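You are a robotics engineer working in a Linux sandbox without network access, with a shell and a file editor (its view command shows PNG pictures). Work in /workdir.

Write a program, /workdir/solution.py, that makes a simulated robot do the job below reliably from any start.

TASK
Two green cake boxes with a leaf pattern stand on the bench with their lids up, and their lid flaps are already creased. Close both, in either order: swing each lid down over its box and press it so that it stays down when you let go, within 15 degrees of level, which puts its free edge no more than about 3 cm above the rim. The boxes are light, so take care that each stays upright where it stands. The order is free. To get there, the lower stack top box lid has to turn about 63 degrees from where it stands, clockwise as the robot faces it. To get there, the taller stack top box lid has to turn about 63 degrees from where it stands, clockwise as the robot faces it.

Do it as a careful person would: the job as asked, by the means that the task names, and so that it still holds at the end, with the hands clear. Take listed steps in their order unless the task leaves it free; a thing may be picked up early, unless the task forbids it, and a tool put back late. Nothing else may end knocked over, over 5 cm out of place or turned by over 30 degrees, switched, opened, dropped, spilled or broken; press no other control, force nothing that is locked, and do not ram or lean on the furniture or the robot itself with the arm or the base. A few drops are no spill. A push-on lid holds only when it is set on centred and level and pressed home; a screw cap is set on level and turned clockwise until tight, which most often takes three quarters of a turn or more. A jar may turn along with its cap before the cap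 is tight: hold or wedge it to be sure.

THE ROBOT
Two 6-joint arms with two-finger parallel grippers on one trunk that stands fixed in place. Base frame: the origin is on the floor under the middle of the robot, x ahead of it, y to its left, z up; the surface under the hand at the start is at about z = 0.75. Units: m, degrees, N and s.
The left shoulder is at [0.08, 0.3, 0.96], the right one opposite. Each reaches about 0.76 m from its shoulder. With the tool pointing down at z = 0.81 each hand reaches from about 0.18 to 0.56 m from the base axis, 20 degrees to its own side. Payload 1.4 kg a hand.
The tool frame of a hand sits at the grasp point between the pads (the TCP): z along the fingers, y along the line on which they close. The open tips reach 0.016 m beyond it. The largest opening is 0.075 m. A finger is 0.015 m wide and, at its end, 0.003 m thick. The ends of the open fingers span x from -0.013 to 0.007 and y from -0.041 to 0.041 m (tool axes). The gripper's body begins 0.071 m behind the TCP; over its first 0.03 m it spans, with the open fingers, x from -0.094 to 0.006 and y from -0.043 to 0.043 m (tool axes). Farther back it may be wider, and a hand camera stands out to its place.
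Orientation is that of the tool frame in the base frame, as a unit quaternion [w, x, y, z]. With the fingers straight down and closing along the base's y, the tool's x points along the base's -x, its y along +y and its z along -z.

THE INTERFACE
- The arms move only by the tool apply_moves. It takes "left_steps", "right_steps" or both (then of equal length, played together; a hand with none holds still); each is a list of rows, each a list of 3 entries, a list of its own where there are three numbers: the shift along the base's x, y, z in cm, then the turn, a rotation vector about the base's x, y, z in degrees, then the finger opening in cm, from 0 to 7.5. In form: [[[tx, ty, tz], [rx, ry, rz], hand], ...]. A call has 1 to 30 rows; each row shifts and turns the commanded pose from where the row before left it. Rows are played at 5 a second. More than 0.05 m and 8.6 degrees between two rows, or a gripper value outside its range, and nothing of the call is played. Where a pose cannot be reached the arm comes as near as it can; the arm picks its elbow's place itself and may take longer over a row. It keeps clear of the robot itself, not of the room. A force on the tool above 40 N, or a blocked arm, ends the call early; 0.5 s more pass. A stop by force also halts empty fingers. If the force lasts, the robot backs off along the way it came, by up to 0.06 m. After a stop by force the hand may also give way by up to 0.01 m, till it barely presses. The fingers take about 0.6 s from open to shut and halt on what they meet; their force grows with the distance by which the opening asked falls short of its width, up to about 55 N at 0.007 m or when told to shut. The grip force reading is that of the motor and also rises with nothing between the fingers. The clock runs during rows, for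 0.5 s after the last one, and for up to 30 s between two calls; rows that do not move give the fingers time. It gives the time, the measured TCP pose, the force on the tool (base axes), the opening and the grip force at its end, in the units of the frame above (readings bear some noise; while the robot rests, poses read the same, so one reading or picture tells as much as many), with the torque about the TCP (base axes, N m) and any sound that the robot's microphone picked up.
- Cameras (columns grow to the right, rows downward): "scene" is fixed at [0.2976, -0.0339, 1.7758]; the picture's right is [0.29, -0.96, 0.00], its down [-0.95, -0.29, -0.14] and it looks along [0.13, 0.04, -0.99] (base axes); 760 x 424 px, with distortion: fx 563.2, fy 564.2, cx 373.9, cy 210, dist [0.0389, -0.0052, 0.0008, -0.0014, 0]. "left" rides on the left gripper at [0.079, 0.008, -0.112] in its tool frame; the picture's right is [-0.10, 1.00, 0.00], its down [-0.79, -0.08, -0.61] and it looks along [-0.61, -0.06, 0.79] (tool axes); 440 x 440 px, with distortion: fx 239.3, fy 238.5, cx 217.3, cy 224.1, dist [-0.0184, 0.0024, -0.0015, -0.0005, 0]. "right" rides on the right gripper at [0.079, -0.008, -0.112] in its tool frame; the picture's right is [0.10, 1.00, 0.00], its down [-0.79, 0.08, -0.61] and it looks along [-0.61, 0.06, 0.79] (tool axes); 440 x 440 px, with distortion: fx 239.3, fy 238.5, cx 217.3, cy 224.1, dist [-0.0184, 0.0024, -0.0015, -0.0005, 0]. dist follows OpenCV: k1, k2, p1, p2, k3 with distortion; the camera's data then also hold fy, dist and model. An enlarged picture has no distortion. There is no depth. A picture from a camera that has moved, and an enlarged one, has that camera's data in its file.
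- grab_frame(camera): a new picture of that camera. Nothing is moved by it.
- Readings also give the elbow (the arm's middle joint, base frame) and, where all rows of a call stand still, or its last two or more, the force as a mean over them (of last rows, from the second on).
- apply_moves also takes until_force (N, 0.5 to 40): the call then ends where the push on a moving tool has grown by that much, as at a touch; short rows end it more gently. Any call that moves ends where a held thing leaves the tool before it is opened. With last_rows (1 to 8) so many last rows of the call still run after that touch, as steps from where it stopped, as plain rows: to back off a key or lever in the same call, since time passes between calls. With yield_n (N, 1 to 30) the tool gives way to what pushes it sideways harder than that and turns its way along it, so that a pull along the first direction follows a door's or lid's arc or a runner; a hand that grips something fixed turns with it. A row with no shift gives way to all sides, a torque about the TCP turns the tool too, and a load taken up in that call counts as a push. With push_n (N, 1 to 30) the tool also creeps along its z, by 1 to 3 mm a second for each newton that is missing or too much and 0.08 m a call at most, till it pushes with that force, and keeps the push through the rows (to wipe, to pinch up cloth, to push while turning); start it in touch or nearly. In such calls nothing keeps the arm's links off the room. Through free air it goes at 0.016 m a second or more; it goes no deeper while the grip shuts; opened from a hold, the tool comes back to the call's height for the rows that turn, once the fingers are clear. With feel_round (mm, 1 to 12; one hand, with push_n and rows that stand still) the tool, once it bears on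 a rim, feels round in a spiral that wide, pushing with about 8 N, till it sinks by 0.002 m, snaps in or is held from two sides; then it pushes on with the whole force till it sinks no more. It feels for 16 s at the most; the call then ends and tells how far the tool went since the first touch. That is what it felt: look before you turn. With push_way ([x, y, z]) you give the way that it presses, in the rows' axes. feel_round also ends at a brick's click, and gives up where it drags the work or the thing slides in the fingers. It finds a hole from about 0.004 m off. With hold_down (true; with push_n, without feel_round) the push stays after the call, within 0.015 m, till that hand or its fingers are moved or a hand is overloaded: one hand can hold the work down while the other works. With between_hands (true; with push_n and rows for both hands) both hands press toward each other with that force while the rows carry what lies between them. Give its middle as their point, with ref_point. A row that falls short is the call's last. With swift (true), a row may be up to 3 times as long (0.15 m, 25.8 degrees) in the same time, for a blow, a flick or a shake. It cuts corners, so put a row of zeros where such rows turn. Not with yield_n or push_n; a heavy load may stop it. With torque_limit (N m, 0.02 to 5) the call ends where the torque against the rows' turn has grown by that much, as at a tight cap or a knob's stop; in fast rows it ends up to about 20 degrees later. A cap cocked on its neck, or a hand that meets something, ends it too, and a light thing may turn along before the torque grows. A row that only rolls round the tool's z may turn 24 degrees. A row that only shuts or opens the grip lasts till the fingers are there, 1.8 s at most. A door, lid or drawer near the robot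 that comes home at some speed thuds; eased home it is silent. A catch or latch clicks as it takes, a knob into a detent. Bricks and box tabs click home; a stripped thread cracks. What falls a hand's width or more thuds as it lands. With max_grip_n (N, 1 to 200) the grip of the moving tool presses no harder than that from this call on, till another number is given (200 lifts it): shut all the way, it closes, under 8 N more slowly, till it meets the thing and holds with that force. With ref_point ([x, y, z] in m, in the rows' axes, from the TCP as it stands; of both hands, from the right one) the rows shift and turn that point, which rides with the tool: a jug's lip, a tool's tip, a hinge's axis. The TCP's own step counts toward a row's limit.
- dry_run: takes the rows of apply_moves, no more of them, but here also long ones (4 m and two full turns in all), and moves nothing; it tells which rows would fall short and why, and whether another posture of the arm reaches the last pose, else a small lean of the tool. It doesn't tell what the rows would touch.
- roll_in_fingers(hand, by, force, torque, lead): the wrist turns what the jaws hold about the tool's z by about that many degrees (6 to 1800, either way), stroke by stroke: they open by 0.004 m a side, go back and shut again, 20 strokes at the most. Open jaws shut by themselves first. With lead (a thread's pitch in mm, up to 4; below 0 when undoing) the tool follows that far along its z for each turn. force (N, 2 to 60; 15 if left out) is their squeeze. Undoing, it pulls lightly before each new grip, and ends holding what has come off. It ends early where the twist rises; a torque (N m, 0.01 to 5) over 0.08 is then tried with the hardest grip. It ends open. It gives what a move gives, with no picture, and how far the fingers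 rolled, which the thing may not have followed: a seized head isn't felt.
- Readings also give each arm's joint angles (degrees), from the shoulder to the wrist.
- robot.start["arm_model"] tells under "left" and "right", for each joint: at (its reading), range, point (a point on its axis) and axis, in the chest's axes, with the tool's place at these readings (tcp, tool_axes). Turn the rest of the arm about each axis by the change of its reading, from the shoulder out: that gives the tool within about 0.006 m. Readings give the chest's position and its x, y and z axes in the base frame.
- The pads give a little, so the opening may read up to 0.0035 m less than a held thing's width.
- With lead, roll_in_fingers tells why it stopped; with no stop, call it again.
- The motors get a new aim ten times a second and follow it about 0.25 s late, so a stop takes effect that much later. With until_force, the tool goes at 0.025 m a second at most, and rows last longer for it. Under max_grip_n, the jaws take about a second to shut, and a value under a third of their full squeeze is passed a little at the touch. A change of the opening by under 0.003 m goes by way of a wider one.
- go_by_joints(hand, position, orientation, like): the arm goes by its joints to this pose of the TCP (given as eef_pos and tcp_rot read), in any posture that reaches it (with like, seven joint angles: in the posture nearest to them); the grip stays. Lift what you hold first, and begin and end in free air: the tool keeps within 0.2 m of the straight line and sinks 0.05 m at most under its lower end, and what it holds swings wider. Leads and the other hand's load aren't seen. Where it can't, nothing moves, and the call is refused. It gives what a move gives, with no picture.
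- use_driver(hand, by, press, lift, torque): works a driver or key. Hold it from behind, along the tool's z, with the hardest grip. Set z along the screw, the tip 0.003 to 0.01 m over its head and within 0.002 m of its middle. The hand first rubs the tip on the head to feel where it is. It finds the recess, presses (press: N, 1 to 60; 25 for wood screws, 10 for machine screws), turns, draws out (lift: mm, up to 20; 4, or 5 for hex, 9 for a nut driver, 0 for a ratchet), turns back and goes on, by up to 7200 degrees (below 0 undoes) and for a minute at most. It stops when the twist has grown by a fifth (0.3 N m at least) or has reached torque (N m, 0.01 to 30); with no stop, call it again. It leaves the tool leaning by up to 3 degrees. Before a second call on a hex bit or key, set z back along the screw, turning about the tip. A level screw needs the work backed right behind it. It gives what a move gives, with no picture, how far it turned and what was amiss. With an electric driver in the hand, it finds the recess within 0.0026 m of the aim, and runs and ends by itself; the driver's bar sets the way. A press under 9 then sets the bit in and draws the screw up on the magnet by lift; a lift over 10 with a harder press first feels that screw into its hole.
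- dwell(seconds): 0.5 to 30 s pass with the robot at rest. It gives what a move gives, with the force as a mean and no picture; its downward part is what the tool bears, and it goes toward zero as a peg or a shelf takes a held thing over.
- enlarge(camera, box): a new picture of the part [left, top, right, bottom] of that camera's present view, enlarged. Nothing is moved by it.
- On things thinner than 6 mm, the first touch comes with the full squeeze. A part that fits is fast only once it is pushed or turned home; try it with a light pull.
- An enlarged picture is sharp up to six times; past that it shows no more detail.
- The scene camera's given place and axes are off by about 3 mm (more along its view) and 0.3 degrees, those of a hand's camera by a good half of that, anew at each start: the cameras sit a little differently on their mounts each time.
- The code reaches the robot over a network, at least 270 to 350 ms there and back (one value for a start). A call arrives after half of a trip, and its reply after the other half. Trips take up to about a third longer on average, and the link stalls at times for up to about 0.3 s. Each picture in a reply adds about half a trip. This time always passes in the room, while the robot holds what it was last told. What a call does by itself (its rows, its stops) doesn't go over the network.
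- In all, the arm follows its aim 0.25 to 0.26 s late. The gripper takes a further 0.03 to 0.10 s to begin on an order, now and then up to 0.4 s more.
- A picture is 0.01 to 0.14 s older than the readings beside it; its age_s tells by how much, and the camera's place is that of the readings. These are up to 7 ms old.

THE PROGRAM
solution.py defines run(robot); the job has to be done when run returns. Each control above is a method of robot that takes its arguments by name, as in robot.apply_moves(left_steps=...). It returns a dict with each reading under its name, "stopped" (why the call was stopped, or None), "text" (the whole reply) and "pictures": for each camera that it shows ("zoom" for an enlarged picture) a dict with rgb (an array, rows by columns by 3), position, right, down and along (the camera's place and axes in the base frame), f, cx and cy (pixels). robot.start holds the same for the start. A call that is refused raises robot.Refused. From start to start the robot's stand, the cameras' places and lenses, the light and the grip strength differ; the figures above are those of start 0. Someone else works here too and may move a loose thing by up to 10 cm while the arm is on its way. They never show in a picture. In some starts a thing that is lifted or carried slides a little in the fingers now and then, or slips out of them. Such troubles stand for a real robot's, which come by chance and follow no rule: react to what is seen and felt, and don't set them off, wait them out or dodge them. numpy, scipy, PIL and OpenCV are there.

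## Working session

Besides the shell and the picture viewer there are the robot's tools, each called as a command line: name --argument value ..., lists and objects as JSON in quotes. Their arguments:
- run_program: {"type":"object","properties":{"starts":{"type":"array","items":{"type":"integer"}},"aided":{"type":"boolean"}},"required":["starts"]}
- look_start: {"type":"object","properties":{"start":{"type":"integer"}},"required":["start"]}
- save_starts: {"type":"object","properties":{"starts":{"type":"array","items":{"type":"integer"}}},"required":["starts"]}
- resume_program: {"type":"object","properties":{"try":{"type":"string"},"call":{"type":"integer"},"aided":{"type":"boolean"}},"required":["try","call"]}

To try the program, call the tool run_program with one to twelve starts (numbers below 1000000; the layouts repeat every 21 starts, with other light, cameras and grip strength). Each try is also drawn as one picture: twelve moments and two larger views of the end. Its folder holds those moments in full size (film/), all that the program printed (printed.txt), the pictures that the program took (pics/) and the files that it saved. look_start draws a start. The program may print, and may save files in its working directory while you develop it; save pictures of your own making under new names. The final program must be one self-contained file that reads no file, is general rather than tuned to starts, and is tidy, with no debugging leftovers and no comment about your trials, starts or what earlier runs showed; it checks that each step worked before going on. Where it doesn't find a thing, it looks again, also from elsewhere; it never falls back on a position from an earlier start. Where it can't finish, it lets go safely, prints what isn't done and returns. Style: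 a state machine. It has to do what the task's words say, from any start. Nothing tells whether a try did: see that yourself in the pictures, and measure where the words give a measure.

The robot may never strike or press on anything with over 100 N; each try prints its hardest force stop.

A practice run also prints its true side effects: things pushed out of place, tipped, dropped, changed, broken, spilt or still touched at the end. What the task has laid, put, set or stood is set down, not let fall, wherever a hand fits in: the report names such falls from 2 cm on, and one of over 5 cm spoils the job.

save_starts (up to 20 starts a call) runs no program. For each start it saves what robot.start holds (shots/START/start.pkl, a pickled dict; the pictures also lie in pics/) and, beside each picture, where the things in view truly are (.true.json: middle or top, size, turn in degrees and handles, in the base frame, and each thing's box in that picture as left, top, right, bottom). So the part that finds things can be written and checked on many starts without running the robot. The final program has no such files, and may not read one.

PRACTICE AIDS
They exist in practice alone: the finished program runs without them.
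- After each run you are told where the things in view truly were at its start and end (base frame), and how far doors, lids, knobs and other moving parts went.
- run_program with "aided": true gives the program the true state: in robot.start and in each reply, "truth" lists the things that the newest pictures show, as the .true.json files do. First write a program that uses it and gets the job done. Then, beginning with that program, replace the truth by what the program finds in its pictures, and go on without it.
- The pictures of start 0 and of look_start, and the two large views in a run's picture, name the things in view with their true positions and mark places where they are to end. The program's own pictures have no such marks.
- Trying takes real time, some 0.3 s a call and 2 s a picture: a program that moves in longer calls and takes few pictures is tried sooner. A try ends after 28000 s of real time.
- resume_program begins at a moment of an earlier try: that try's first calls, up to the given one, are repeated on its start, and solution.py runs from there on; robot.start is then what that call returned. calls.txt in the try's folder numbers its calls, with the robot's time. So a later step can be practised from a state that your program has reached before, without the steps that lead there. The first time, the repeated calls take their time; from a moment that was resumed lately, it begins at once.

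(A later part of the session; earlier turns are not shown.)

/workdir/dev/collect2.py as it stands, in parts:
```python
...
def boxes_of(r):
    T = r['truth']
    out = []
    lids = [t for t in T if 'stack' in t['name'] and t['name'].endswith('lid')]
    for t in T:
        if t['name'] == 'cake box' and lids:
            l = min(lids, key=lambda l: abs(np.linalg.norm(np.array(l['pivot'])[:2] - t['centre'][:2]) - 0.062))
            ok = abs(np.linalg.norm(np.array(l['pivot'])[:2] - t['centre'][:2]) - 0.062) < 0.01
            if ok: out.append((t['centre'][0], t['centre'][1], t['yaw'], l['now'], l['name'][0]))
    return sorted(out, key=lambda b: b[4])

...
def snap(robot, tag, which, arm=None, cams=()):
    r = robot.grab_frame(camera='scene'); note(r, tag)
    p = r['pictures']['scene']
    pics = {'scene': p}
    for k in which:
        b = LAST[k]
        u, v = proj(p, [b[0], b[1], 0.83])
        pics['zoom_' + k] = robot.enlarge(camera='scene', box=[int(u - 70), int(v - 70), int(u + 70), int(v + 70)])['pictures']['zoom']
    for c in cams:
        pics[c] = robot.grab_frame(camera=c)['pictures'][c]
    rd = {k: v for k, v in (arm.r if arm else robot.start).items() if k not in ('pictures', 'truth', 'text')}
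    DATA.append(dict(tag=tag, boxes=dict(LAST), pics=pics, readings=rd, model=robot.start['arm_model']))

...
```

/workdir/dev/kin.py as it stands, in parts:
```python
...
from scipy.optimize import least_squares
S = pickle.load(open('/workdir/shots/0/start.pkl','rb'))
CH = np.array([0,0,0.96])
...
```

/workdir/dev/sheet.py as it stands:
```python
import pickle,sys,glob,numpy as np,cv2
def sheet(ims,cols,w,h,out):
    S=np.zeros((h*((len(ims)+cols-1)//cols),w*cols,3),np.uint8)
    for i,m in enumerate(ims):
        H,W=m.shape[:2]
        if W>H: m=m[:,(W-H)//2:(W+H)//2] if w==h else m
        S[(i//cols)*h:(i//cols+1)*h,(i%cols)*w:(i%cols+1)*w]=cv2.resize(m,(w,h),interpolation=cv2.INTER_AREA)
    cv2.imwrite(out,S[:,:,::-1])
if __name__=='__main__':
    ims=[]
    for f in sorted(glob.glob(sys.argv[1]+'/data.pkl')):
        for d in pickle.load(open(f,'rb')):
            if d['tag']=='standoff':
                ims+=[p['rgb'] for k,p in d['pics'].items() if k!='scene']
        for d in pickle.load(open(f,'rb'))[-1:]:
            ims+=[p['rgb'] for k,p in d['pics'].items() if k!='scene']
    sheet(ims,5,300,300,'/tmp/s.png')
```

```bash
cd /workdir; cat > solution.py <<'EOF'
"""Close the lids of two green cake boxes.

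A painted 3-D model of the box is fitted to the pictures, which gives each box's place, turn and
lid angle. A hand with shut fingers then goes behind an open lid, checks with its own camera that
the lid is still there, pushes it round its hinge and presses it down to its stop, since creased
card springs back. Afterwards the lid is measured again with the hands out of the way.
"""
from collections import namedtuple

import cv2
import numpy as np
from scipy.spatial.transform import Rotation

# ---------------------------------------------------------------------------------------------
# The box. Its own axes: x along the hinge, y toward the hinge, z up. Metres and degrees.
# ---------------------------------------------------------------------------------------------

Box = namedtuple("Box", "x y yaw lid")  # lid: 0 is upright, 90 is level

BENCH_Z = 0.75
HALF_LENGTH, HALF_WIDTH, HEIGHT = 0.070, 0.061, 0.068
HINGE_Y = 0.064
LID_HALF_LENGTH, LID_WIDTH = 0.067, 0.121
TUCK_FLAP, DUST_FLAP = 0.020, 0.056
LEAF_BANDS = ((0.002, 0.035), (0.0845, 0.1185))
GREEN, BROWN, LEAVES = (255, 0), (0, 255), (10, 230)  # (greenness, brownness)


def box_to_base(box, points):
    s, c = np.sin(np.radians(box.yaw)), np.cos(np.radians(box.yaw))
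    return np.asarray(points) @ np.array([[c, s, 0], [-s, c, 0], [0, 0, 1]]) + [box.x, box.y, BENCH_Z]


def lid_to_box(angle, points):
    """Points given as (along the hinge, away from the hinge, under the lid) in the box's axes."""
    s, c = np.sin(np.radians(angle)), np.cos(np.radians(angle))
    return np.asarray(points) @ np.array([[1, 0, 0], [0, -s, c], [0, -c, -s]]) + [0, HINGE_Y, HEIGHT]


def box_faces(box):
    """The faces in painting order, each wound anticlockwise from outside, and their outer paints."""
    a, b, w, edge = HALF_LENGTH, HALF_WIDTH, LID_HALF_LENGTH, LID_WIDTH

    def strip(near, far, half):
        return [(half, near, 0), (-half, near, 0), (-half, far, 0), (half, far, 0)]

    dust = np.array([(w, 0.003, 0), (w, edge, 0), (w - 0.004, 0.067, DUST_FLAP), (w - 0.004, 0.056, DUST_FLAP)])
    tuck = [(w, edge, 0), (-w, edge, 0), (-w, edge - 0.002, TUCK_FLAP), (w, edge - 0.002, TUCK_FLAP)]
    flaps = [dust, dust[::-1] * [-1, 1, 1], tuck]
    ring = [(a, b), (-a, b), (-a, -b), (a, -b)]
    tray = [[(*p, 0) for p in ring[::-1]]]
    tray += [[(*p, 0), (*q, 0), (*q, HEIGHT), (*p, HEIGHT)] for p, q in zip(ring, ring[1:] + ring[:1])]
    top = [strip(0, edge, w)] + [strip(near, far, w - 0.002) for near, far in LEAF_BANDS]
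    faces = np.concatenate([lid_to_box(box.lid, flaps), tray, lid_to_box(box.lid, top)])
    return box_to_base(box, faces), [GREEN] * (len(faces) - len(LEAF_BANDS)) + [LEAVES] * len(LEAF_BANDS)


def distance(one, other):
    return float(np.hypot(one.x - other.x, one.y - other.y))


# ---------------------------------------------------------------------------------------------
# Seeing
# ---------------------------------------------------------------------------------------------

SEARCH_X, SEARCH_Y, TILE = (0.30, 0.75), (-0.45, 0.45), 0.09
GOOD_MATCH = 0.75
FIT_STEPS = np.array([0.001, 0.001, 0.7, 1.0])


def ramp(values, low, high):
    return np.clip((values - low) / (high - low), 0, 1)


def colour_map(rgb):
    """How green and how card-brown each pixel is, whatever the brightness and the colour cast."""
    log = np.log(cv2.GaussianBlur(rgb.astype(np.float32), (0, 0), 0.7) + 6)
    over_red, over_blue = log[..., 1] - log[..., 0], log[..., 1] - log[..., 2]
    grey = (np.abs(over_red) < 0.25) & (np.abs(over_blue) < 0.25)
    if grey.any():
        over_red, over_blue = over_red - np.median(over_red[grey]), over_blue - np.median(over_blue[grey])
    green = ramp(over_red, 0.12, 0.30) * ramp(over_blue, -0.10, 0.03)
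    brown = ramp(over_blue, 0.12, 0.26) * ramp(over_red, -0.55, -0.42) * (1 - green)
    return np.dstack([green, brown]).astype(np.float32)


class View:
    """A picture as an undistorted colour map of half the size, with its camera."""

    def __init__(self, picture):
        lens = np.array([[picture["f"], 0, picture["cx"]],
                         [0, picture.get("fy", picture["f"]), picture["cy"]],
                         [0, 0, 1]])
        colours = cv2.undistort(colour_map(picture["rgb"]), lens, np.array(picture.get("dist", np.zeros(5)), float))
        self.colours = cv2.resize(colours, None, fx=0.5, fy=0.5, interpolation=cv2.INTER_AREA)
        self.size = np.array(self.colours.shape[1::-1])
        self.position = np.array(picture["position"])
        halve = np.array([[0.5, 0, -0.25], [0, 0.5, -0.25], [0, 0, 1]])
        self.matrix = halve @ lens @ np.array([picture["right"], picture["down"], picture["along"]])

    def project(self, points):
        rays = (np.asarray(points) - self.position) @ self.matrix.T
        return rays[..., :2] / np.maximum(rays[..., 2:], 0.005)

    def point_at_height(self, pixel, z):
        ray = np.linalg.solve(self.matrix, [*pixel, 1])
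        return self.position + ray * (z - self.position[2]) / ray[2]

    def corners(self, box):
        return self.project(box_faces(box)[0]).reshape(-1, 2)

    def shows(self, box):
        corners = self.corners(box)
        return np.mean(np.all((corners >= 0) & (corners < self.size), axis=1)) > 0.7

    def window(self, box, margin):
        corners = self.corners(box)
        return (np.clip(corners.min(0) - margin, 0, self.size).astype(int),
                np.clip(corners.max(0) + margin, 0, self.size).astype(int))

    def crop(self, low, high):
        return self.colours[low[1]:high[1], low[0]:high[0]]

    def render(self, box, low, high):
        """The colour map that this box would give in the window from low to high."""
        faces, paints = box_faces(box)
        normals = np.cross(faces[:, 2] - faces[:, 0], faces[:, 3] - faces[:, 1])
        outside = np.sum(normals * (self.position - faces[:, 0]), axis=1) > 0
        polygons = np.round((self.project(faces) - low) * 32 + 8).astype(np.int32)
        image = np.zeros((*(2 * (high - low))[::-1], 2), np.uint8)
        for i in np.argsort(outside, kind="stable"):
            cv2.fillConvexPoly(image, polygons[i], paints[i] if outside[i] else BROWN, cv2.LINE_8, 4)
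        return cv2.resize(image, None, fx=0.5, fy=0.5, interpolation=cv2.INTER_AREA).astype(np.float32) / 255


def match(view, box):
    """How well the box explains the picture on it and just around it; 1 is perfect."""
    low, high = view.window(box, 12)
    if min(high - low) < 8:
        return 0.0
    model = view.render(box, low, high)
    shape = (model.max(axis=2) > 0.1).astype(np.uint8)
    if shape.sum() < 0.002 * view.size.prod():
        return 0.0
    rim = max(2, int(0.08 * np.sqrt(shape.sum())))
    near = cv2.dilate(shape, cv2.getStructuringElement(cv2.MORPH_ELLIPSE, (2 * rim + 1, 2 * rim + 1))) > 0
    error = cv2.GaussianBlur(model - view.crop(low, high), (0, 0), rim / 4)
    return float(1 - np.sum(error[near] ** 2) / np.sum(model ** 2))


def fit(view, box, blurs):
    """Move the box until it looks like the picture: Gauss-Newton, from blurred to sharp."""
    pose = np.array(box, float)
    for blur in blurs:
        low, high = view.window(Box(*pose), 4 * blur + 4)
        if min(high - low) < 8:
            break
        seen, skip = view.crop(low, high), max(1, int(blur))

        def residual(trial):
            error = view.render(Box(*trial), low, high) - seen
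            return cv2.GaussianBlur(error, (0, 0), blur)[::skip, ::skip].ravel()

        steps = np.diag(FIT_STEPS * max(1, blur / 2) * max(1, 100 / max(high - low)))
        error = residual(pose)
        for _ in range(12):
            slopes = np.array([residual(pose + step) - residual(pose - step) for step in steps]) / 2
            normal = slopes @ slopes.T
            move = -np.linalg.solve(normal + (1e-4 * np.trace(normal) + 1e-6) * np.eye(4), slopes @ error) @ steps
            trials = [(trial, residual(trial)) for trial in pose + np.outer([0.5, 1, 2.5], move)]
            trial, trial_error = min(trials, key=lambda pair: pair[1] @ pair[1])
            if trial_error @ trial_error >= error @ error:
                break
            pose, error = trial, trial_error
    return Box(*pose.tolist())


def guesses_in_tile(view, x, y, yaws):
    """Slide pictures of the box over one tile of the bench; yields (score, box) for each of them."""
    middle = np.array([x, y, BENCH_Z + HEIGHT])
    pixel = view.project(middle)
    if np.any(pixel < 0) or np.any(pixel >= view.size):
        return
    slide = int(0.7 * TILE * np.linalg.norm(view.project(middle + [0, 0.01, 0]) - pixel) / 0.01) + 1
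    if view.crop(*view.window(Box(x, y, 0, 90), 0))[..., 0].mean() < 0.05:
        return
    for yaw in yaws:
        for lid in (25, 55, 85):
            low, high = view.window(Box(x, y, yaw, lid), 1)
            model = view.render(Box(x, y, yaw, lid), low, high)
            first = np.maximum(low - slide, 0)
            overlap = cv2.matchTemplate(view.crop(first, high + slide), model, cv2.TM_CCORR)
            _, best, _, place = cv2.minMaxLoc(overlap)
            point = view.point_at_height(pixel + first + place - low, middle[2])
            yield 2 * best / (np.sum(model ** 2) + 1e-6) - 1, Box(point[0], point[1], yaw, lid)


def find_boxes(view, yaws):
    """The boxes in the picture that are turned about as one of yaws, the best match first."""
    guesses = [guess
               for x in np.arange(SEARCH_X[0] + TILE / 2, SEARCH_X[1], TILE)
               for y in np.arange(SEARCH_Y[0] + TILE / 2, SEARCH_Y[1], TILE)
               for guess in guesses_in_tile(view, x, y, yaws) if guess[0] > 0.2]
    tried, fitted = [], []
    for _, guess in sorted(guesses, reverse=True):
        if len(tried) < 30 and sum(distance(guess, other) < 0.08 for other in tried) < 5:
            tried.append(guess)
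            box = fit(view, guess, (3, 1.5))
            if view.shows(box) and -40 < box.lid < 110:
                fitted.append((match(view, box), box))
    boxes = []
    for quality, box in sorted(fitted, reverse=True):
        if quality > GOOD_MATCH and all(distance(box, other) > 0.1 for other in boxes):
            boxes.append(box)
    return boxes
EOF
cat > dev/t2.py <<'EOF'
import sys; sys.path.insert(0,'/workdir')
import solution as S
from solution import *
import pickle,glob,time,json
S.GOOD_MATCH=0.3
def rep(name,pic,tr,yaws):
    t=time.time(); v=View(pic); bs=find_boxes(v,yaws); out=[]
    for b in bs:
        q=match(v,b); m=min(tr,key=lambda t:np.hypot(t[0]-b.x,t[1]-b.y))
        e=(np.array(b)-m[:4])*[1000,1000,1,1]; e[2]=(e[2]+180)%360-180
        out.append(f'q{q:.2f} '+(' '.join(f'{x:.0f}' for x in e) if np.hypot(*e[:2])<70 else f'FALSE {b.x:.2f},{b.y:.2f},{b.lid:.0f}'))
    print(name,' | '.join(out),f'{time.time()-t:.1f}s')
ALL=range(-180,180,20)
if 'a' in sys.argv[1]:
  for s in range(21):
    d=pickle.load(open(f'/workdir/shots/{s}/start.pkl','rb'))
    tr=[(*t['centre'][:2],0,27.4) for t in json.load(open(f'/workdir/shots/{s}/pics/000_scene.true.json'))['things'] if t['name']=='cake box']
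    rep(s,d['pictures']['scene'],tr,ALL)
for f in sorted(glob.glob('/workdir/runs/006*/data.pkl')):
    for d in pickle.load(open(f,'rb')):
        tr=[b[:4] for b in d['boxes'].values()]
        if d['tag']=='over' and 'o' in sys.argv[1]:
            k=[k for k in d['pics'] if k!='scene'][0]; rep(f[18:25]+k,d['pics'][k],tr,ALL)
        if d['tag']=='half' and 'h' in sys.argv[1]: rep(f[18:25],d['pics']['scene'],tr,range(-40,41,20))
EOF
python3 dev/t2.py aoh
```

```text
0 q0.97 -5 3 -1 0 | q0.94 -5 1 -1 -1 3.9s
1 q0.97 1 -3 -1 -0 | q0.96 -1 -1 -1 0 | q0.62 FALSE 0.77,0.34,59 5.3s
2 q0.97 1 0 -1 0 | q0.95 1 -1 -1 -1 | q0.53 FALSE 0.75,0.40,86 | q0.31 FALSE 0.82,0.47,76 3.5s
3 q0.95 -4 3 -0 0 | q0.95 -4 1 -0 -1 | q0.58 FALSE 0.77,0.38,60 3.7s
4 q0.97 7 1 -1 -0 | q0.96 7 3 -0 1 | q0.62 FALSE 0.78,0.35,48 | q0.39 FALSE 0.78,0.45,70 4.8s
5 q0.99 -2 -2 -1 0 | q0.98 -2 -1 -0 1 | q0.60 FALSE 0.82,0.40,100 5.8s
6 q0.98 6 2 -0 -0 | q0.97 7 2 -0 1 | q0.60 FALSE 0.78,0.39,53 4.4s
7 q0.96 6 -2 -1 -0 | q0.94 5 -2 -1 1 | q0.60 FALSE 0.78,0.34,60 6.1s
8 q0.98 3 -1 -0 -0 | q0.97 3 -0 -0 0 | q0.58 FALSE 0.83,0.40,99 6.3s
9 q0.96 -6 -4 -1 -0 | q0.94 -5 -3 -0 1 | q0.63 FALSE 0.77,0.39,66 5.5s
10 q0.96 -3 -2 0 -0 | q0.92 -4 -4 -1 -1 | q0.64 FALSE 0.70,0.34,87 3.5s
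11 q0.95 -3 -1 -1 0 | q0.94 -4 0 1 0 | q0.55 FALSE 0.75,0.40,31 4.2s
12 q0.98 2 -3 -1 -0 | q0.96 1 -4 -0 -1 | q0.54 FALSE 0.77,0.36,43 | q0.42 FALSE 0.85,0.48,53 5.1s
13 q0.97 -4 0 -0 0 | q0.92 -4 -4 0 -0 | q0.66 FALSE 0.69,0.33,90 4.4s
14 q0.97 -1 -4 -0 -0 | q0.96 0 -2 -0 1 | q0.58 FALSE 0.74,0.39,85 3.7s
15 q0.97 -8 -1 -1 0 | q0.94 -9 1 -1 1 | q0.60 FALSE 0.76,0.34,59 | q0.38 FALSE 0.76,0.44,63 5.4s
16 q0.96 -3 -4 -1 0 | q0.95 -2 -3 0 1 | q0.58 FALSE 0.82,0.40,54 4.3s
17 q0.99 3 3 -1 0 | q0.95 5 -1 -1 -1 | q0.52 FALSE 0.75,0.39,89 4.9s
18 q0.97 5 -3 -1 0 | q0.94 3 -5 -0 -1 3.8s
19 q0.96 -1 -2 -0 -0 | q0.96 0 -1 -0 0 | q0.54 FALSE 0.75,0.39,32 4.7s
20 q0.96 4 -3 -1 -0 | q0.94 3 -4 -1 0 | q0.58 FALSE 0.75,0.40,90 4.6s
start10left q0.91 26 -21 3 -2 | q0.81 FALSE 0.55,-0.22,21 | q0.37 FALSE 0.74,0.41,55 6.4s
start10right q0.92 -6 -6 0 -1 | q0.85 -7 -3 -1 -0 | q0.42 FALSE 0.71,0.29,52 7.6s
start10 q0.96 -3 -2 0 0 | q0.89 -3 2 0 13 | q0.56 FALSE 0.78,0.32,93 1.3s
start10 q0.95 -3 -2 -0 -5 | q0.90 -4 -0 1 6 | q0.57 FALSE 0.78,0.32,97 1.3s
start11left q0.95 8 -10 0 -0 | q0.73 7 -11 -6 -0 | q0.37 FALSE 0.79,0.45,55 | q0.31 FALSE 0.65,-0.22,81 4.5s
start11right q0.91 17 21 -1 -5 | q0.73 16 19 3 3 | q0.46 FALSE 0.87,0.47,107 4.8s
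start11 q0.95 -3 -1 -1 -0 | q0.94 -4 0 1 1 | q0.59 FALSE 0.82,0.40,58 1.4s
start11 q0.96 -3 -1 -0 2 | q0.94 -3 -0 0 -2 | q0.55 FALSE 0.82,0.40,92 1.5s
start17left q0.98 -17 -1 -1 -2 | q0.79 -13 -6 -5 -1 | q0.59 FALSE 0.62,-0.23,59 | q0.40 FALSE 0.74,0.42,62 5.2s
start17right q0.90 -13 -9 1 -0 | q0.78 -8 -2 -0 1 | q0.34 FALSE 0.79,0.39,43 6.2s
start17 q0.99 3 3 -1 1 | q0.95 5 3 -1 0 1.8s
start17 q0.98 4 4 -0 3 | q0.89 6 5 -0 11 2.0s
start21left q0.96 7 -6 4 -3 | q0.86 -10 -3 1 -3 | q0.47 FALSE 0.75,0.37,58 | q0.44 FALSE 0.57,-0.22,80 | q0.40 FALSE 0.67,0.43,59 6.6s
start21right q0.92 28 -5 -4 -2 | q0.87 9 -8 -5 0 | q0.38 FALSE 0.83,0.40,108 5.5s
start21 q0.97 4 -1 -0 0 | q0.95 2 -1 -1 0 | q0.67 FALSE 0.78,0.39,61 1.8s
start21 q0.97 3 -1 -1 -1 | q0.95 3 -0 -1 -2 | q0.67 FALSE 0.78,0.39,57 1.6s
start4/left q0.90 25 -16 -0 1 | q0.86 32 -33 -2 -1 | q0.46 FALSE 0.82,0.36,110 6.6s
start4/right q0.92 -14 -11 2 -1 | q0.87 -7 -8 0 -2 | q0.42 FALSE 0.69,0.29,58 6.3s
start4/ q0.95 7 3 -0 1 | q0.95 7 2 0 -14 | q0.59 FALSE 0.78,0.36,55 2.8s
start4/ q0.97 8 2 -0 -1 | q0.96 7 1 -0 -4 | q0.61 FALSE 0.78,0.35,57 2.7s
start8/left q0.97 19 12 6 -2 | q0.75 -9 8 3 -3 | q0.47 FALSE 0.78,0.39,59 | q0.35 FALSE 0.66,-0.19,79 7.6s
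start8/right q0.87 -11 -3 -0 0 | q0.78 -18 0 -1 2 | q0.35 FALSE 0.77,0.36,69 5.9s
start8/ q0.98 4 0 0 1 | q0.97 2 -0 -0 0 | q0.55 FALSE 0.82,0.39,53 2.0s
start8/ q0.98 4 -0 -0 1 | q0.97 4 -1 0 1 | q0.56 FALSE 0.82,0.39,53 1.8s
```

```bash
cd /workdir; cat > dev/t3.py <<'EOF'
import sys; sys.path.insert(0,'/workdir')
from solution import *
import pickle,glob,time,json
rng=np.random.default_rng(0)
E=[]
for f in sorted(glob.glob('/workdir/runs/00[56]*/data.pkl')):
    for d in pickle.load(open(f,'rb')):
        for k,p in d['pics'].items():
            if k.startswith('zoom') and d['tag'] in('half','shut'):
                v=View(p); tr=np.array(d['boxes'][k[-1]][:4]); o=[]
                for dl in (-14,0,14):
                    b=fit(v,Box(*(tr+[*rng.normal(0,0.004,2),rng.normal(0,1.5),dl])),(6,3,1.5)); o.append((match(v,b),b.lid-tr[3]))
                E.append(max(o)[1])
                if np.ptp([x[1] for x in o])>2 or abs(E[-1])>2: print(f[18:25],d['tag'],k,tr[3],np.round(o,3).tolist())
print(np.round(E,1),np.mean(E),np.std(E))
EOF
python3 dev/t3.py
cat > dev/t4.py <<'EOF'
import sys; sys.path.insert(0,'/workdir')
from solution import *
import pickle,glob,time,json
rng=np.random.default_rng(0)
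for f in sorted(glob.glob('/workdir/runs/006*/data.pkl')):
    for d in pickle.load(open(f,'rb')):
        if d['tag']=='standoff':
            h=[k for k in d['pics'] if k in('left','right')][0]; v=View(d['pics'][h]); tr=np.array(d['boxes']['l' if h=='left' else 't'][:4])
            tilt=np.degrees(np.arcsin(-v.matrix[2,2])); t=time.time()
            b=fit(v,Box(*tr),(8,4,2)); s=f'{f[18:25]} {h[0]} look{tilt:3.0f} lid{tr[3]:.0f} q0 {match(v,Box(*tr)):.2f} q {match(v,b):.2f} {np.round((np.array(b)-tr)*[1000,1000,1,1])} {time.time()-t:.1f}s |'
            for off in [(0.04,0),(-0.04,0),(0,0.04),(0,-0.04),(0,0.09),(0,-0.09)]:
                b0=Box(*(tr+[*off,0,0])); b=fit(v,b0,(8,4,2)); s+=f' {match(v,b):.2f}/{distance(b,Box(*tr))*1000:.0f}'
            print(s)
EOF
python3 dev/t4.py
```

```text
start1/ half zoom_t 74.6 [[0.96, -2.08], [0.958, 0.915], [0.96, -2.899]]
start10 shut zoom_t 83.4 [[0.967, -2.716], [0.967, -2.244], [0.967, -2.451]]
start11 half zoom_l 77.6 [[0.978, -2.269], [0.978, -3.213], [0.977, -3.122]]
start11 shut zoom_l 83.3 [[0.978, -1.244], [0.978, -0.641], [0.978, -2.75]]
start11 half zoom_t 69.1 [[0.977, -3.571], [0.977, -4.986], [0.977, -4.314]]
start21 shut zoom_l 83.4 [[0.978, -2.972], [0.978, -3.799], [0.978, -2.387]]
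start21 half zoom_t 68.9 [[0.973, -2.444], [0.973, -3.696], [0.973, -3.003]]
start4/ half zoom_l 89.0 [[0.971, -13.067], [0.971, -14.143], [0.971, -14.101]]
[ -0.4  -1.5  -2.1  -0.4  -0.7   0.3  -0.4  -0.5  -0.8  -0.4   0.3   0.6
  -0.   -0.2  -0.4  -0.1  -0.4   0.   -1.9  -2.5  -3.2  -0.6  -3.6  -1.6
  -0.5  -1.1  -0.3  -0.7  -0.5  -3.8  -3.   -1.8 -13.1  -0.8  -0.3  -0.6
  -0.4  -0.5  -0.4  -0.8] -1.2271457890631894 2.161792914692244
start10 l look 17 lid27 q0 0.11 q 0.89 [ 11. -24.   1.  -3.] 0.1s | 0.89/26 0.89/26 0.60/44 0.89/27 0.11/71 0.10/70
start10 l look 17 lid76 q0 0.21 q 0.93 [  4. -18.   4.  -3.] 0.3s | 0.94/19 0.94/19 0.59/56 0.94/19 0.28/37 0.36/45
start10 r look 17 lid27 q0 0.94 q 0.96 [-2. -1.  0. -0.] 0.3s | 0.55/38 0.96/3 0.96/3 0.30/51 0.51/172 0.37/68
start10 r look 17 lid82 q0 0.95 q 0.96 [-1. -0.  0.  0.] 0.3s | 0.96/1 0.96/1 0.96/1 0.96/1 0.56/66 0.43/13
start11 l look -3 lid27 q0 0.82 q 0.94 [ 2. -7.  2. -4.] 0.4s | 0.59/52 0.94/7 0.50/76 0.94/7 0.45/100 0.57/119
start11 l look -3 lid78 q0 0.71 q 0.86 [ 7. -6.  0. -2.] 0.4s | 0.86/9 0.86/8 0.43/16 0.86/9 0.44/23 0.58/72
start11 r look 19 lid27 q0 0.61 q 0.93 [7. 7. 1. 2.] 0.2s | 0.93/10 0.45/27 0.93/10 0.46/30 0.32/132 0.32/57
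start11 r look 17 lid69 q0 0.56 q 0.89 [7. 9. 2. 2.] 0.2s | 0.88/10 0.89/11 0.60/46 0.89/10 0.29/35 0.37/44
start17 l look 17 lid27 q0 0.87 q 0.97 [-3.  2. -2. -1.] 0.4s | 0.97/3 0.51/18 0.97/3 0.97/3 0.11/115 0.36/67
start17 l look 17 lid71 q0 0.89 q 0.98 [ 2.  2. -2.  0.] 0.3s | 0.98/3 0.98/3 0.58/48 0.98/3 0.31/29 0.37/39
start17 r look  7 lid27 q0 0.92 q 0.95 [-1. -2. -0. -1.] 0.2s | 0.95/3 0.95/3 0.95/2 0.48/14 0.73/246 0.45/103
start17 r look  7 lid64 q0 0.94 q 0.97 [-0. -2.  0. -0.] 0.2s | 0.70/60 0.97/2 0.46/61 0.97/2 0.41/47 0.46/62
start21 l look  7 lid27 q0 0.85 q 0.97 [-5. -5. -1. -3.] 0.1s | 0.62/35 0.97/7 0.97/8 0.97/7 0.20/118 0.36/97
start21 l look  7 lid61 q0 0.86 q 0.94 [-2. -4. -1. -0.] 0.3s | 0.94/4 0.94/4 0.68/56 0.94/3 0.42/46 0.50/69
start21 r look  7 lid27 q0 0.56 q 0.93 [ 3.  9. -2.  3.] 0.3s | 0.93/9 0.93/9 0.93/9 0.38/23 0.56/203 0.45/93
start21 r look  7 lid69 q0 0.55 q 0.89 [ 8.  7. -3.  2.] 0.2s | 0.89/11 0.89/10 0.88/9 0.89/12 0.41/42 0.50/51
start4/ l look -3 lid27 q0 0.31 q 0.74 [ -7. -29.   2. -15.] 0.2s | 0.74/29 0.74/28 0.70/83 0.74/29 0.50/103 0.54/111
start4/ l look -3 lid76 q0 0.61 q 0.77 [  8. -22.   2.  -8.] 0.4s | 0.77/24 0.64/38 0.72/12 0.76/23 0.72/15 0.69/61
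start4/ r look  7 lid27 q0 0.66 q 0.96 [-4. -7. -0. -1.] 0.3s | 0.96/8 0.96/8 0.96/8 0.48/15 0.72/238 0.53/82
start4/ r look  7 lid81 q0 0.74 q 0.96 [-4. -4.  2.  1.] 0.3s | 0.96/6 0.96/6 0.41/46 0.96/6 0.62/59 0.44/31
start8/ l look  7 lid27 q0 0.73 q 0.97 [-0. -9.  1. -5.] 0.3s | 0.63/37 0.97/9 0.97/9 0.97/9 0.19/122 0.42/107
start8/ l look  7 lid59 q0 0.64 q 0.93 [ 1. -8.  2.  0.] 0.2s | 0.94/8 0.94/8 0.46/80 0.94/8 0.44/68 0.44/79
start8/ r look -3 lid27 q0 0.76 q 0.90 [-1. -1. -3.  5.] 0.3s | 0.89/2 0.89/2 0.89/2 0.58/41 0.77/241 0.55/155
start8/ r look -3 lid73 q0 0.62 q 0.90 [ 1. -1.  5.  4.] 0.3s | 0.90/2 0.90/2 0.38/28 0.90/2 0.44/66 0.55/61
```

```bash
cd /workdir; cat > dev/t5.py <<'EOF'
import sys; sys.path.insert(0,'/workdir'); sys.path.insert(0,'/workdir/dev')
from solution import *
from sheet import sheet
import pickle
def overlay(pic,v,b,col):
    for q in v.project(box_faces(b)[0]):
        cv2.polylines(pic,[np.round((q*2+0.5)*16).astype(np.int32)],True,col,1,cv2.LINE_AA,4)
ims=[]
for s in (10,4):
    for d in pickle.load(open(f'/workdir/runs/006_start{s}/data.pkl','rb')):
        if d['tag']=='standoff' and 'left' in d['pics']:
            p=d['pics']['left']; v=View(p); tr=Box(*d['boxes']['l'][:4]); im=np.ascontiguousarray(p['rgb']).copy()
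            overlay(im,v,tr,(255,0,255)); ims.append(im)
            if len(ims)%3==1: ims.append((np.dstack([v.colours[...,1],v.colours[...,0],0*v.colours[...,0]])*255).astype('uint8'))
sheet(ims,3,400,400,'/tmp/s.png')
EOF
python3 dev/t5.py; grep -E "^left (down|mid|swing|press)" runs/006_start10/log.txt runs/006_start4/log.txt | cut -c10-165
```

```text
start10/log.txt:left down t 15.8 cmd [0.4908 0.1223 0.9307] err [0.7 0.3 5.9] F [-0.6, 0.7, 2.4] None [(0.5, 0.069, 0.0, 27.4, 'l'), (0.5, -0.171, 0.0, 27.4
start10/log.txt:left mid t 20.0 cmd [0.4908 0.0367 0.8423] err [3.  0.2 7. ] F [-0.2, 0.2, 2.2] None [(0.501, 0.068, 0.0, 87.8, 'l'), (0.5, -0.171, 0.0, 27.
start10/log.txt:left swing t 31.2 cmd [0.4888 0.0361 0.8344] err [ 3.1 -0.1  7.9] F [-0.1, 0.7, 1.9] None [(0.498, 0.069, 0.0, 92.7, 'l'), (0.5, -0.171, 0.0
start10/log.txt:left press t 32.2 cmd [0.4888 0.0361 0.8284] err [ 3.  -0.7  9.3] F [-0.1, -0.2, 2.5] None [(0.498, 0.069, 0.0, 95.7, 'l'), (0.5, -0.171, 0.
start10/log.txt:left press t 33.2 cmd [0.4888 0.0361 0.8224] err [ 4.6 -1.8 15.3] F [0.0, 1.3, 4.7] None [(0.499, 0.068, 0.0, 95.7, 'l'), (0.5, -0.171, 0.0,
start4/log.txt:left down t 15.9 cmd [0.4869 0.1223 0.9268] err [ 1.6 -0.3  6.1] F [2.7, -2.0, 2.0] None [(0.5, 0.069, 0.0, 27.4, 'l'), (0.5, -0.171, 0.0, 27
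start4/log.txt:left mid t 20.0 cmd [0.4869 0.0383 0.848 ] err [-1.1  1.5  2.3] F [-4.1, 3.7, 1.6] None [(0.5, 0.068, 0.0, 89.0, 'l'), (0.5, -0.171, 0.0, 27.
start4/log.txt:left swing t 31.3 cmd [0.4869 0.0351 0.8305] err [ 4.9 -2.6 10. ] F [0.7, 0.6, 3.6] None [(0.5, 0.068, 0.0, 95.7, 'l'), (0.5, -0.171, 0.0, 27
start4/log.txt:left press t 32.3 cmd [0.4869 0.0351 0.8245] err [ 8.1 -5.2 15.3] F [-0.6, 2.1, 3.1] None [(0.5, 0.068, 0.0, 95.7, 'l'), (0.5, -0.171, 0.0, 2
```

View /tmp/s.png

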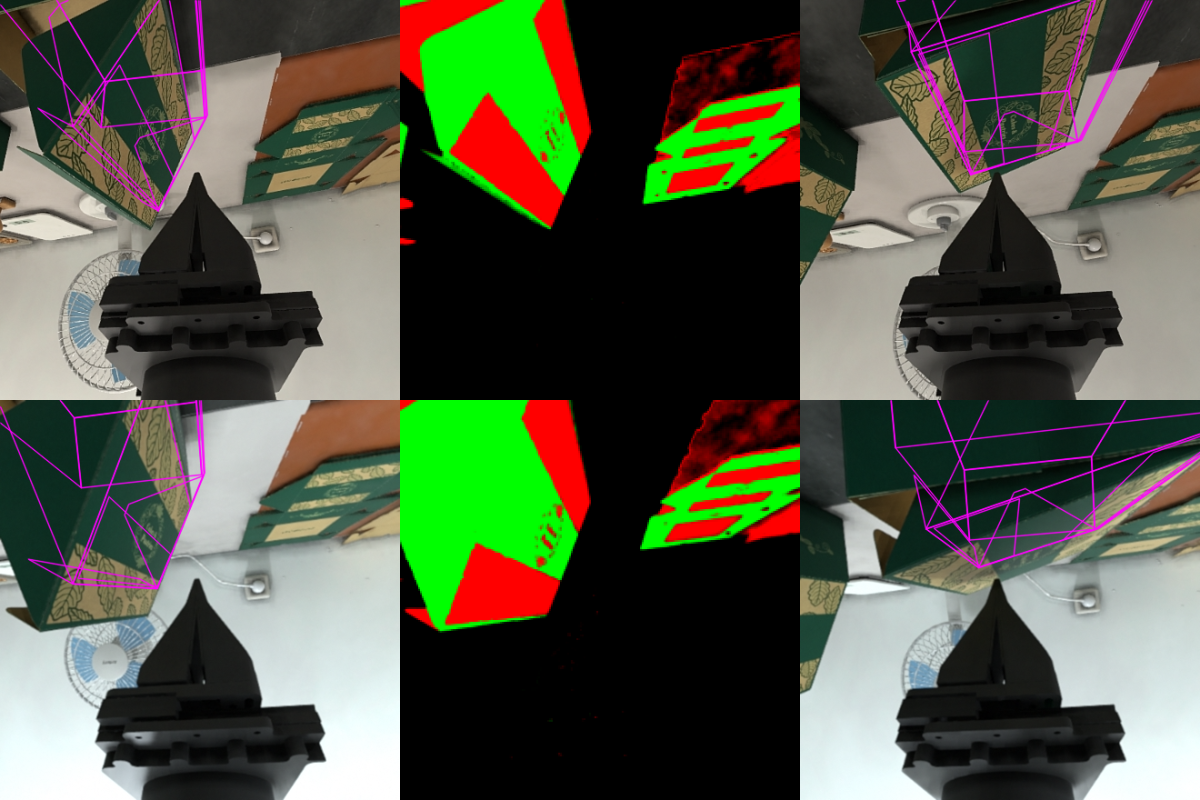

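```bash
cd /workdir; python3 - <<'EOF'
s=open('solution.py').read()
s=s.replace('''Box = namedtuple("Box", "x y yaw lid")  # lid: 0 is upright, 90 is level
''','''# lid is 0 when upright and 90 when level. z, roll and pitch say how the box seems to stand off the
# bench to a camera that is not quite where it is read to be.
Box = namedtuple("Box", "x y yaw lid z roll pitch", defaults=(0.0, 0.0, 0.0))
''')
s=s.replace('''def box_to_base(box, points):
    s, c = np.sin(np.radians(box.yaw)), np.cos(np.radians(box.yaw))
    return np.asarray(points) @ np.array([[c, s, 0], [-s, c, 0], [0, 0, 1]]) + [box.x, box.y, BENCH_Z]
''','''def box_frame(box):
    """The box's axes (as columns) and the middle of its rim, in the base frame."""
    axes = Rotation.from_euler("xyz", [box.roll, box.pitch, box.yaw], degrees=True).as_matrix()
    return axes, np.array([box.x, box.y, RIM_Z + box.z])


def box_to_base(box, points):
    axes, origin = box_frame(box)
    return np.asarray(points) @ axes.T + origin
''')
s=s.replace('''HINGE_Y = 0.064
''','''RIM_Z = BENCH_Z + HEIGHT
HINGE_Y = 0.064
''')
s=s.replace("# The box. Its own axes: x along the hinge, y toward the hinge, z up. Metres and degrees.","# The box. Its axes, from the middle of its rim: x along the hinge, y toward it, z up (m, degrees).")
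s=s.replace("+ [0, HINGE_Y, HEIGHT]","+ [0, HINGE_Y, 0]")
s=s.replace("tray = [[(*p, 0) for p in ring[::-1]]]","tray = [[(*p, -HEIGHT) for p in ring[::-1]]]")
s=s.replace("[[(*p, 0), (*q, 0), (*q, HEIGHT), (*p, HEIGHT)]","[[(*p, -HEIGHT), (*q, -HEIGHT), (*q, 0), (*p, 0)]")
s=s.replace("middle = np.array([x, y, BENCH_Z + HEIGHT])","middle = np.array([x, y, RIM_Z])").replace("place - low, middle[2])","place - low, RIM_Z)")
s=s.replace('''GOOD_MATCH = 0.75
FIT_STEPS = np.array([0.001, 0.001, 0.7, 1.0])
''','''ALL_YAWS = range(-180, 180, 20)
GOOD_MATCH, CLOSE_MATCH = 0.78, 0.85
FIT_STEPS = Box(x=0.001, y=0.001, yaw=0.7, lid=1.0, z=0.001, roll=0.7, pitch=0.7)
ON_BENCH = ("x", "y", "yaw", "lid")
RIGID = ("x", "y", "z", "yaw", "roll", "pitch")
''')
s=s.replace('''def fit(view, box, blurs):
    """Move the box until it looks like the picture: Gauss-Newton, from blurred to sharp."""
    pose = np.array(box, float)
''','''def fit(view, box, blurs, free=ON_BENCH):
    """Change the free values of the box until it looks like the picture, from blurred to sharp."""
    pose = np.array(box, float)
    unit_steps = np.diag(FIT_STEPS)[[Box._fields.index(name) for name in free]]
''')
s=s.replace("steps = np.diag(FIT_STEPS * max(1, blur / 2) * max(1, 100 / max(high - low)))","steps = unit_steps * max(1, blur / 2) * max(1, 100 / max(high - low))")
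s=s.replace('''            move = -np.linalg.solve(normal + (1e-4 * np.trace(normal) + 1e-6) * np.eye(4), slopes @ error) @ steps
''','''            normal += (1e-4 * np.trace(normal) + 1e-6) * np.eye(len(free))
            move = -np.linalg.solve(normal, slopes @ error) @ steps
''')
s+='''

def measure(view, box):
    """The best fit to an enlarged picture from several lid angles, or None."""
    fits = [fit(view, box._replace(lid=box.lid + change), (6, 3, 1.5)) for change in (-14, 0, 14)]
    quality, best = max((match(view, one), one) for one in fits)
    return best if quality > GOOD_MATCH else None


def locate_from_hand(view, box, fingertip):
    """Where the box stands for this hand, whose readings are a little off; None if it isn't near.

    The fit tells where the fingertip is in the box's own axes. The box is then set level such that
    this point falls on the fingertip as it is read.
    """
    fits = []
    for sideways in (0, -0.025, 0.025):
        rough = fit(view, box._replace(y=box.y + sideways), (10, 5), free=("x", "y", "z"))
        fits.append(fit(view, rough, (5, 2), free=RIGID))
    quality, seen = max((match(view, one), one) for one in fits)
    if quality < CLOSE_MATCH or max(abs(seen.roll), abs(seen.pitch)) > 15:
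        return None
    axes, origin = box_frame(seen)
    turned = abs(seen.yaw - box.yaw) > 10
    level = seen._replace(roll=0.0, pitch=0.0, yaw=seen.yaw if turned else box.yaw)
    x, y, z = fingertip - box_frame(level)[0] @ axes.T @ (fingertip - origin)
    return level._replace(x=x, y=y, z=z - RIM_Z) if abs(z - RIM_Z) < 0.04 else None
'''
open('solution.py','w').write(s)
EOF
cat > dev/t4.py <<'EOF'
import sys; sys.path.insert(0,'/workdir')
import solution as S
from solution import *
import pickle,glob,time,json
Q=[]; m0=S.match
def m1(v,b):
    q=m0(v,b); Q.append((q,b)); return q
S.match=m1
for f in sorted(glob.glob('/workdir/runs/00[56]*/data.pkl')):
    for d in pickle.load(open(f,'rb')):
        if d['tag']=='standoff':
            h=[k for k in d['pics'] if k in('left','right')][0]; v=View(d['pics'][h]); tr=Box(*d['boxes']['l' if h=='left' else 't'][:4])
            w,x,y,z=d['readings'][h+'_tcp_rot']; tip=np.array(d['readings'][h+'_eef_pos'])+Rotation.from_quat([x,y,z,w]).apply([0,0,0.016])
            tilt=np.degrees(np.arcsin(-v.matrix[2,2])); t=time.time(); Q.clear()
            b0=b=locate_from_hand(v,tr,tip); q,sb=max(Q)
            s=f'{f[18:25]} {h[0]} look{tilt:3.0f} lid{tr[3]:.0f} q {q:.2f} rot {sb.roll:.0f} {sb.pitch:.0f} {sb.yaw-tr.yaw:.0f} d '+('None' if b is None else f'{(b.x-tr.x)*1000:.0f} {(b.y-tr.y)*1000:.0f} {b.z*1000:.0f}')+f' {time.time()-t:.1f}s |'
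            if tr.lid<30:
              for off in [(0.05,0,0),(-0.05,0,0),(0,0.05,15),(0,-0.05,-15),(0,0.09,0),(0,-0.09,0),(0.09,0,0),(-.09,0,0)]:
                Q.clear(); b=locate_from_hand(v,tr._replace(x=tr.x+off[0],y=tr.y+off[1],yaw=off[2]),tip); s+=f' {max(Q)[0]:.2f}/'+('-' if b is None else f'{distance(b,b0 or tr)*1000:.0f}')
            print(s)
EOF
python3 dev/t4.py
```

```text
start1/ l look 12 lid27 q 0.99 rot -1 1 -2 d 0 -4 3 1.6s | 0.99/0 0.99/0 0.99/2 0.99/2 0.99/0 0.99/0 0.56/- 0.99/0
start1/ r look 12 lid27 q 0.98 rot 2 1 -3 d 1 2 -0 1.5s | 0.63/- 0.98/0 0.98/3 0.98/3 0.98/0 0.98/0 0.63/- 0.98/0
start12 l look 12 lid27 q 0.99 rot -1 5 -0 d 4 1 -10 1.4s | 0.57/- 0.99/0 0.99/0 0.99/1 0.99/0 0.99/0 0.57/- 0.99/0
start12 r look 12 lid27 q 0.98 rot -3 3 1 d 1 -2 -2 1.7s | 0.61/- 0.98/0 0.98/1 0.98/1 0.98/0 0.71/- 0.61/- 0.98/1
start13 l look 12 lid27 q 0.99 rot -1 3 3 d 0 2 -7 1.3s | 0.60/- 0.99/1 0.99/3 0.99/3 0.99/1 0.99/0 0.60/- 0.99/1
start13 r look 12 lid27 q 0.98 rot -1 -0 -0 d 2 0 4 1.4s | 0.98/0 0.98/0 0.98/1 0.98/0 0.98/0 0.98/0 0.98/0 0.98/1
start5/ l look 12 lid27 q 0.99 rot -0 -1 0 d -2 -3 4 0.9s | 0.99/0 0.99/0 0.99/1 0.99/1 0.99/0 0.99/0 0.59/- 0.99/1
start5/ r look 12 lid27 q 0.98 rot -2 3 2 d 2 1 -2 1.5s | 0.62/- 0.98/1 0.98/2 0.98/1 0.89/- 0.98/1 0.62/- 0.98/0
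start10 l look 17 lid27 q 0.99 rot -6 -3 2 d -1 -11 10 1.3s | 0.65/- 0.99/0 0.99/2 0.99/2 0.99/0 0.66/- 0.66/- 0.99/0
start10 l look 17 lid76 q 0.98 rot -6 -3 2 d -1 -13 11 2.1s |
start10 r look 17 lid27 q 0.98 rot 0 2 -0 d 1 -1 -4 1.6s | 0.58/- 0.98/0 0.98/0 0.98/0 0.82/- 0.57/- 0.57/- 0.98/0
start10 r look 17 lid82 q 0.97 rot 0 1 0 d -0 -0 -2 1.4s |
start11 l look -3 lid27 q 0.99 rot -0 -1 -1 d -0 -3 7 1.2s | 0.78/- 0.99/0 0.99/1 0.99/1 0.70/- 0.71/- 0.77/- 0.99/0
start11 l look -3 lid78 q 0.99 rot -0 -1 0 d -1 -4 8 1.6s |
start11 r look 19 lid27 q 0.98 rot 2 -2 0 d 0 6 7 1.4s | 0.98/0 0.98/0 0.98/0 0.98/0 0.98/0 0.98/0 0.98/0 0.98/0
start11 r look 17 lid69 q 0.96 rot 1 -3 1 d -1 5 9 0.8s |
start17 l look 17 lid27 q 0.99 rot -0 3 -2 d 3 2 -4 1.3s | 0.64/- 0.99/0 0.99/2 0.99/2 0.64/- 0.68/- 0.65/- 0.99/0
start17 l look 17 lid71 q 0.99 rot -0 2 -2 d 2 2 -1 1.2s |
start17 r look  7 lid27 q 0.97 rot -0 3 0 d 4 -2 -5 1.4s | 0.71/- 0.97/0 0.97/0 0.97/0 0.87/287 0.71/- 0.74/- 0.97/0
start17 r look  7 lid64 q 0.99 rot -1 1 0 d 2 -0 -3 1.4s |
start21 l look  7 lid27 q 0.99 rot -3 2 0 d -1 -0 -5 1.2s | 0.65/- 0.99/0 0.99/1 0.99/0 0.99/0 0.65/- 0.65/- 0.99/0
start21 l look  7 lid61 q 0.99 rot -3 2 1 d -1 2 -4 1.3s |
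start21 r look  7 lid27 q 0.96 rot 4 2 -4 d -1 3 2 1.6s | 0.64/- 0.96/0 0.96/3 0.96/2 0.80/- 0.96/0 0.66/- 0.96/0
start21 r look  7 lid69 q 0.99 rot 3 -1 -4 d -0 2 5 1.4s |
start4/ l look -3 lid27 q 0.99 rot -3 -4 -0 d -6 -12 20 1.5s | 0.70/- 0.99/0 0.99/0 0.99/0 0.99/0 0.71/- 0.60/- 0.99/0
start4/ l look -3 lid76 q 0.96 rot -2 -2 2 d -7 -13 19 2.2s |
start4/ r look  7 lid27 q 0.97 rot -1 3 0 d -0 -5 -5 1.5s | 0.72/- 0.97/0 0.97/1 0.97/0 0.85/- 0.73/- 0.73/- 0.97/1
start4/ r look  7 lid81 q 0.98 rot -1 2 0 d -2 -3 -3 1.5s |
start8/ l look  7 lid27 q 0.99 rot -5 2 3 d 1 -1 -5 1.4s | 0.99/0 0.99/0 0.99/3 0.99/2 0.99/0 0.99/0 0.66/- 0.99/0
start8/ l look  7 lid59 q 0.99 rot -5 2 3 d 1 -1 -4 1.3s |
start8/ r look -3 lid27 q 0.98 rot 1 3 1 d 6 -6 -10 1.5s | 0.98/0 0.98/0 0.98/1 0.98/1 0.98/1 0.75/- 0.79/- 0.98/1
start8/ r look -3 lid73 q 0.98 rot 1 3 1 d 5 -5 -9 1.7s |
```

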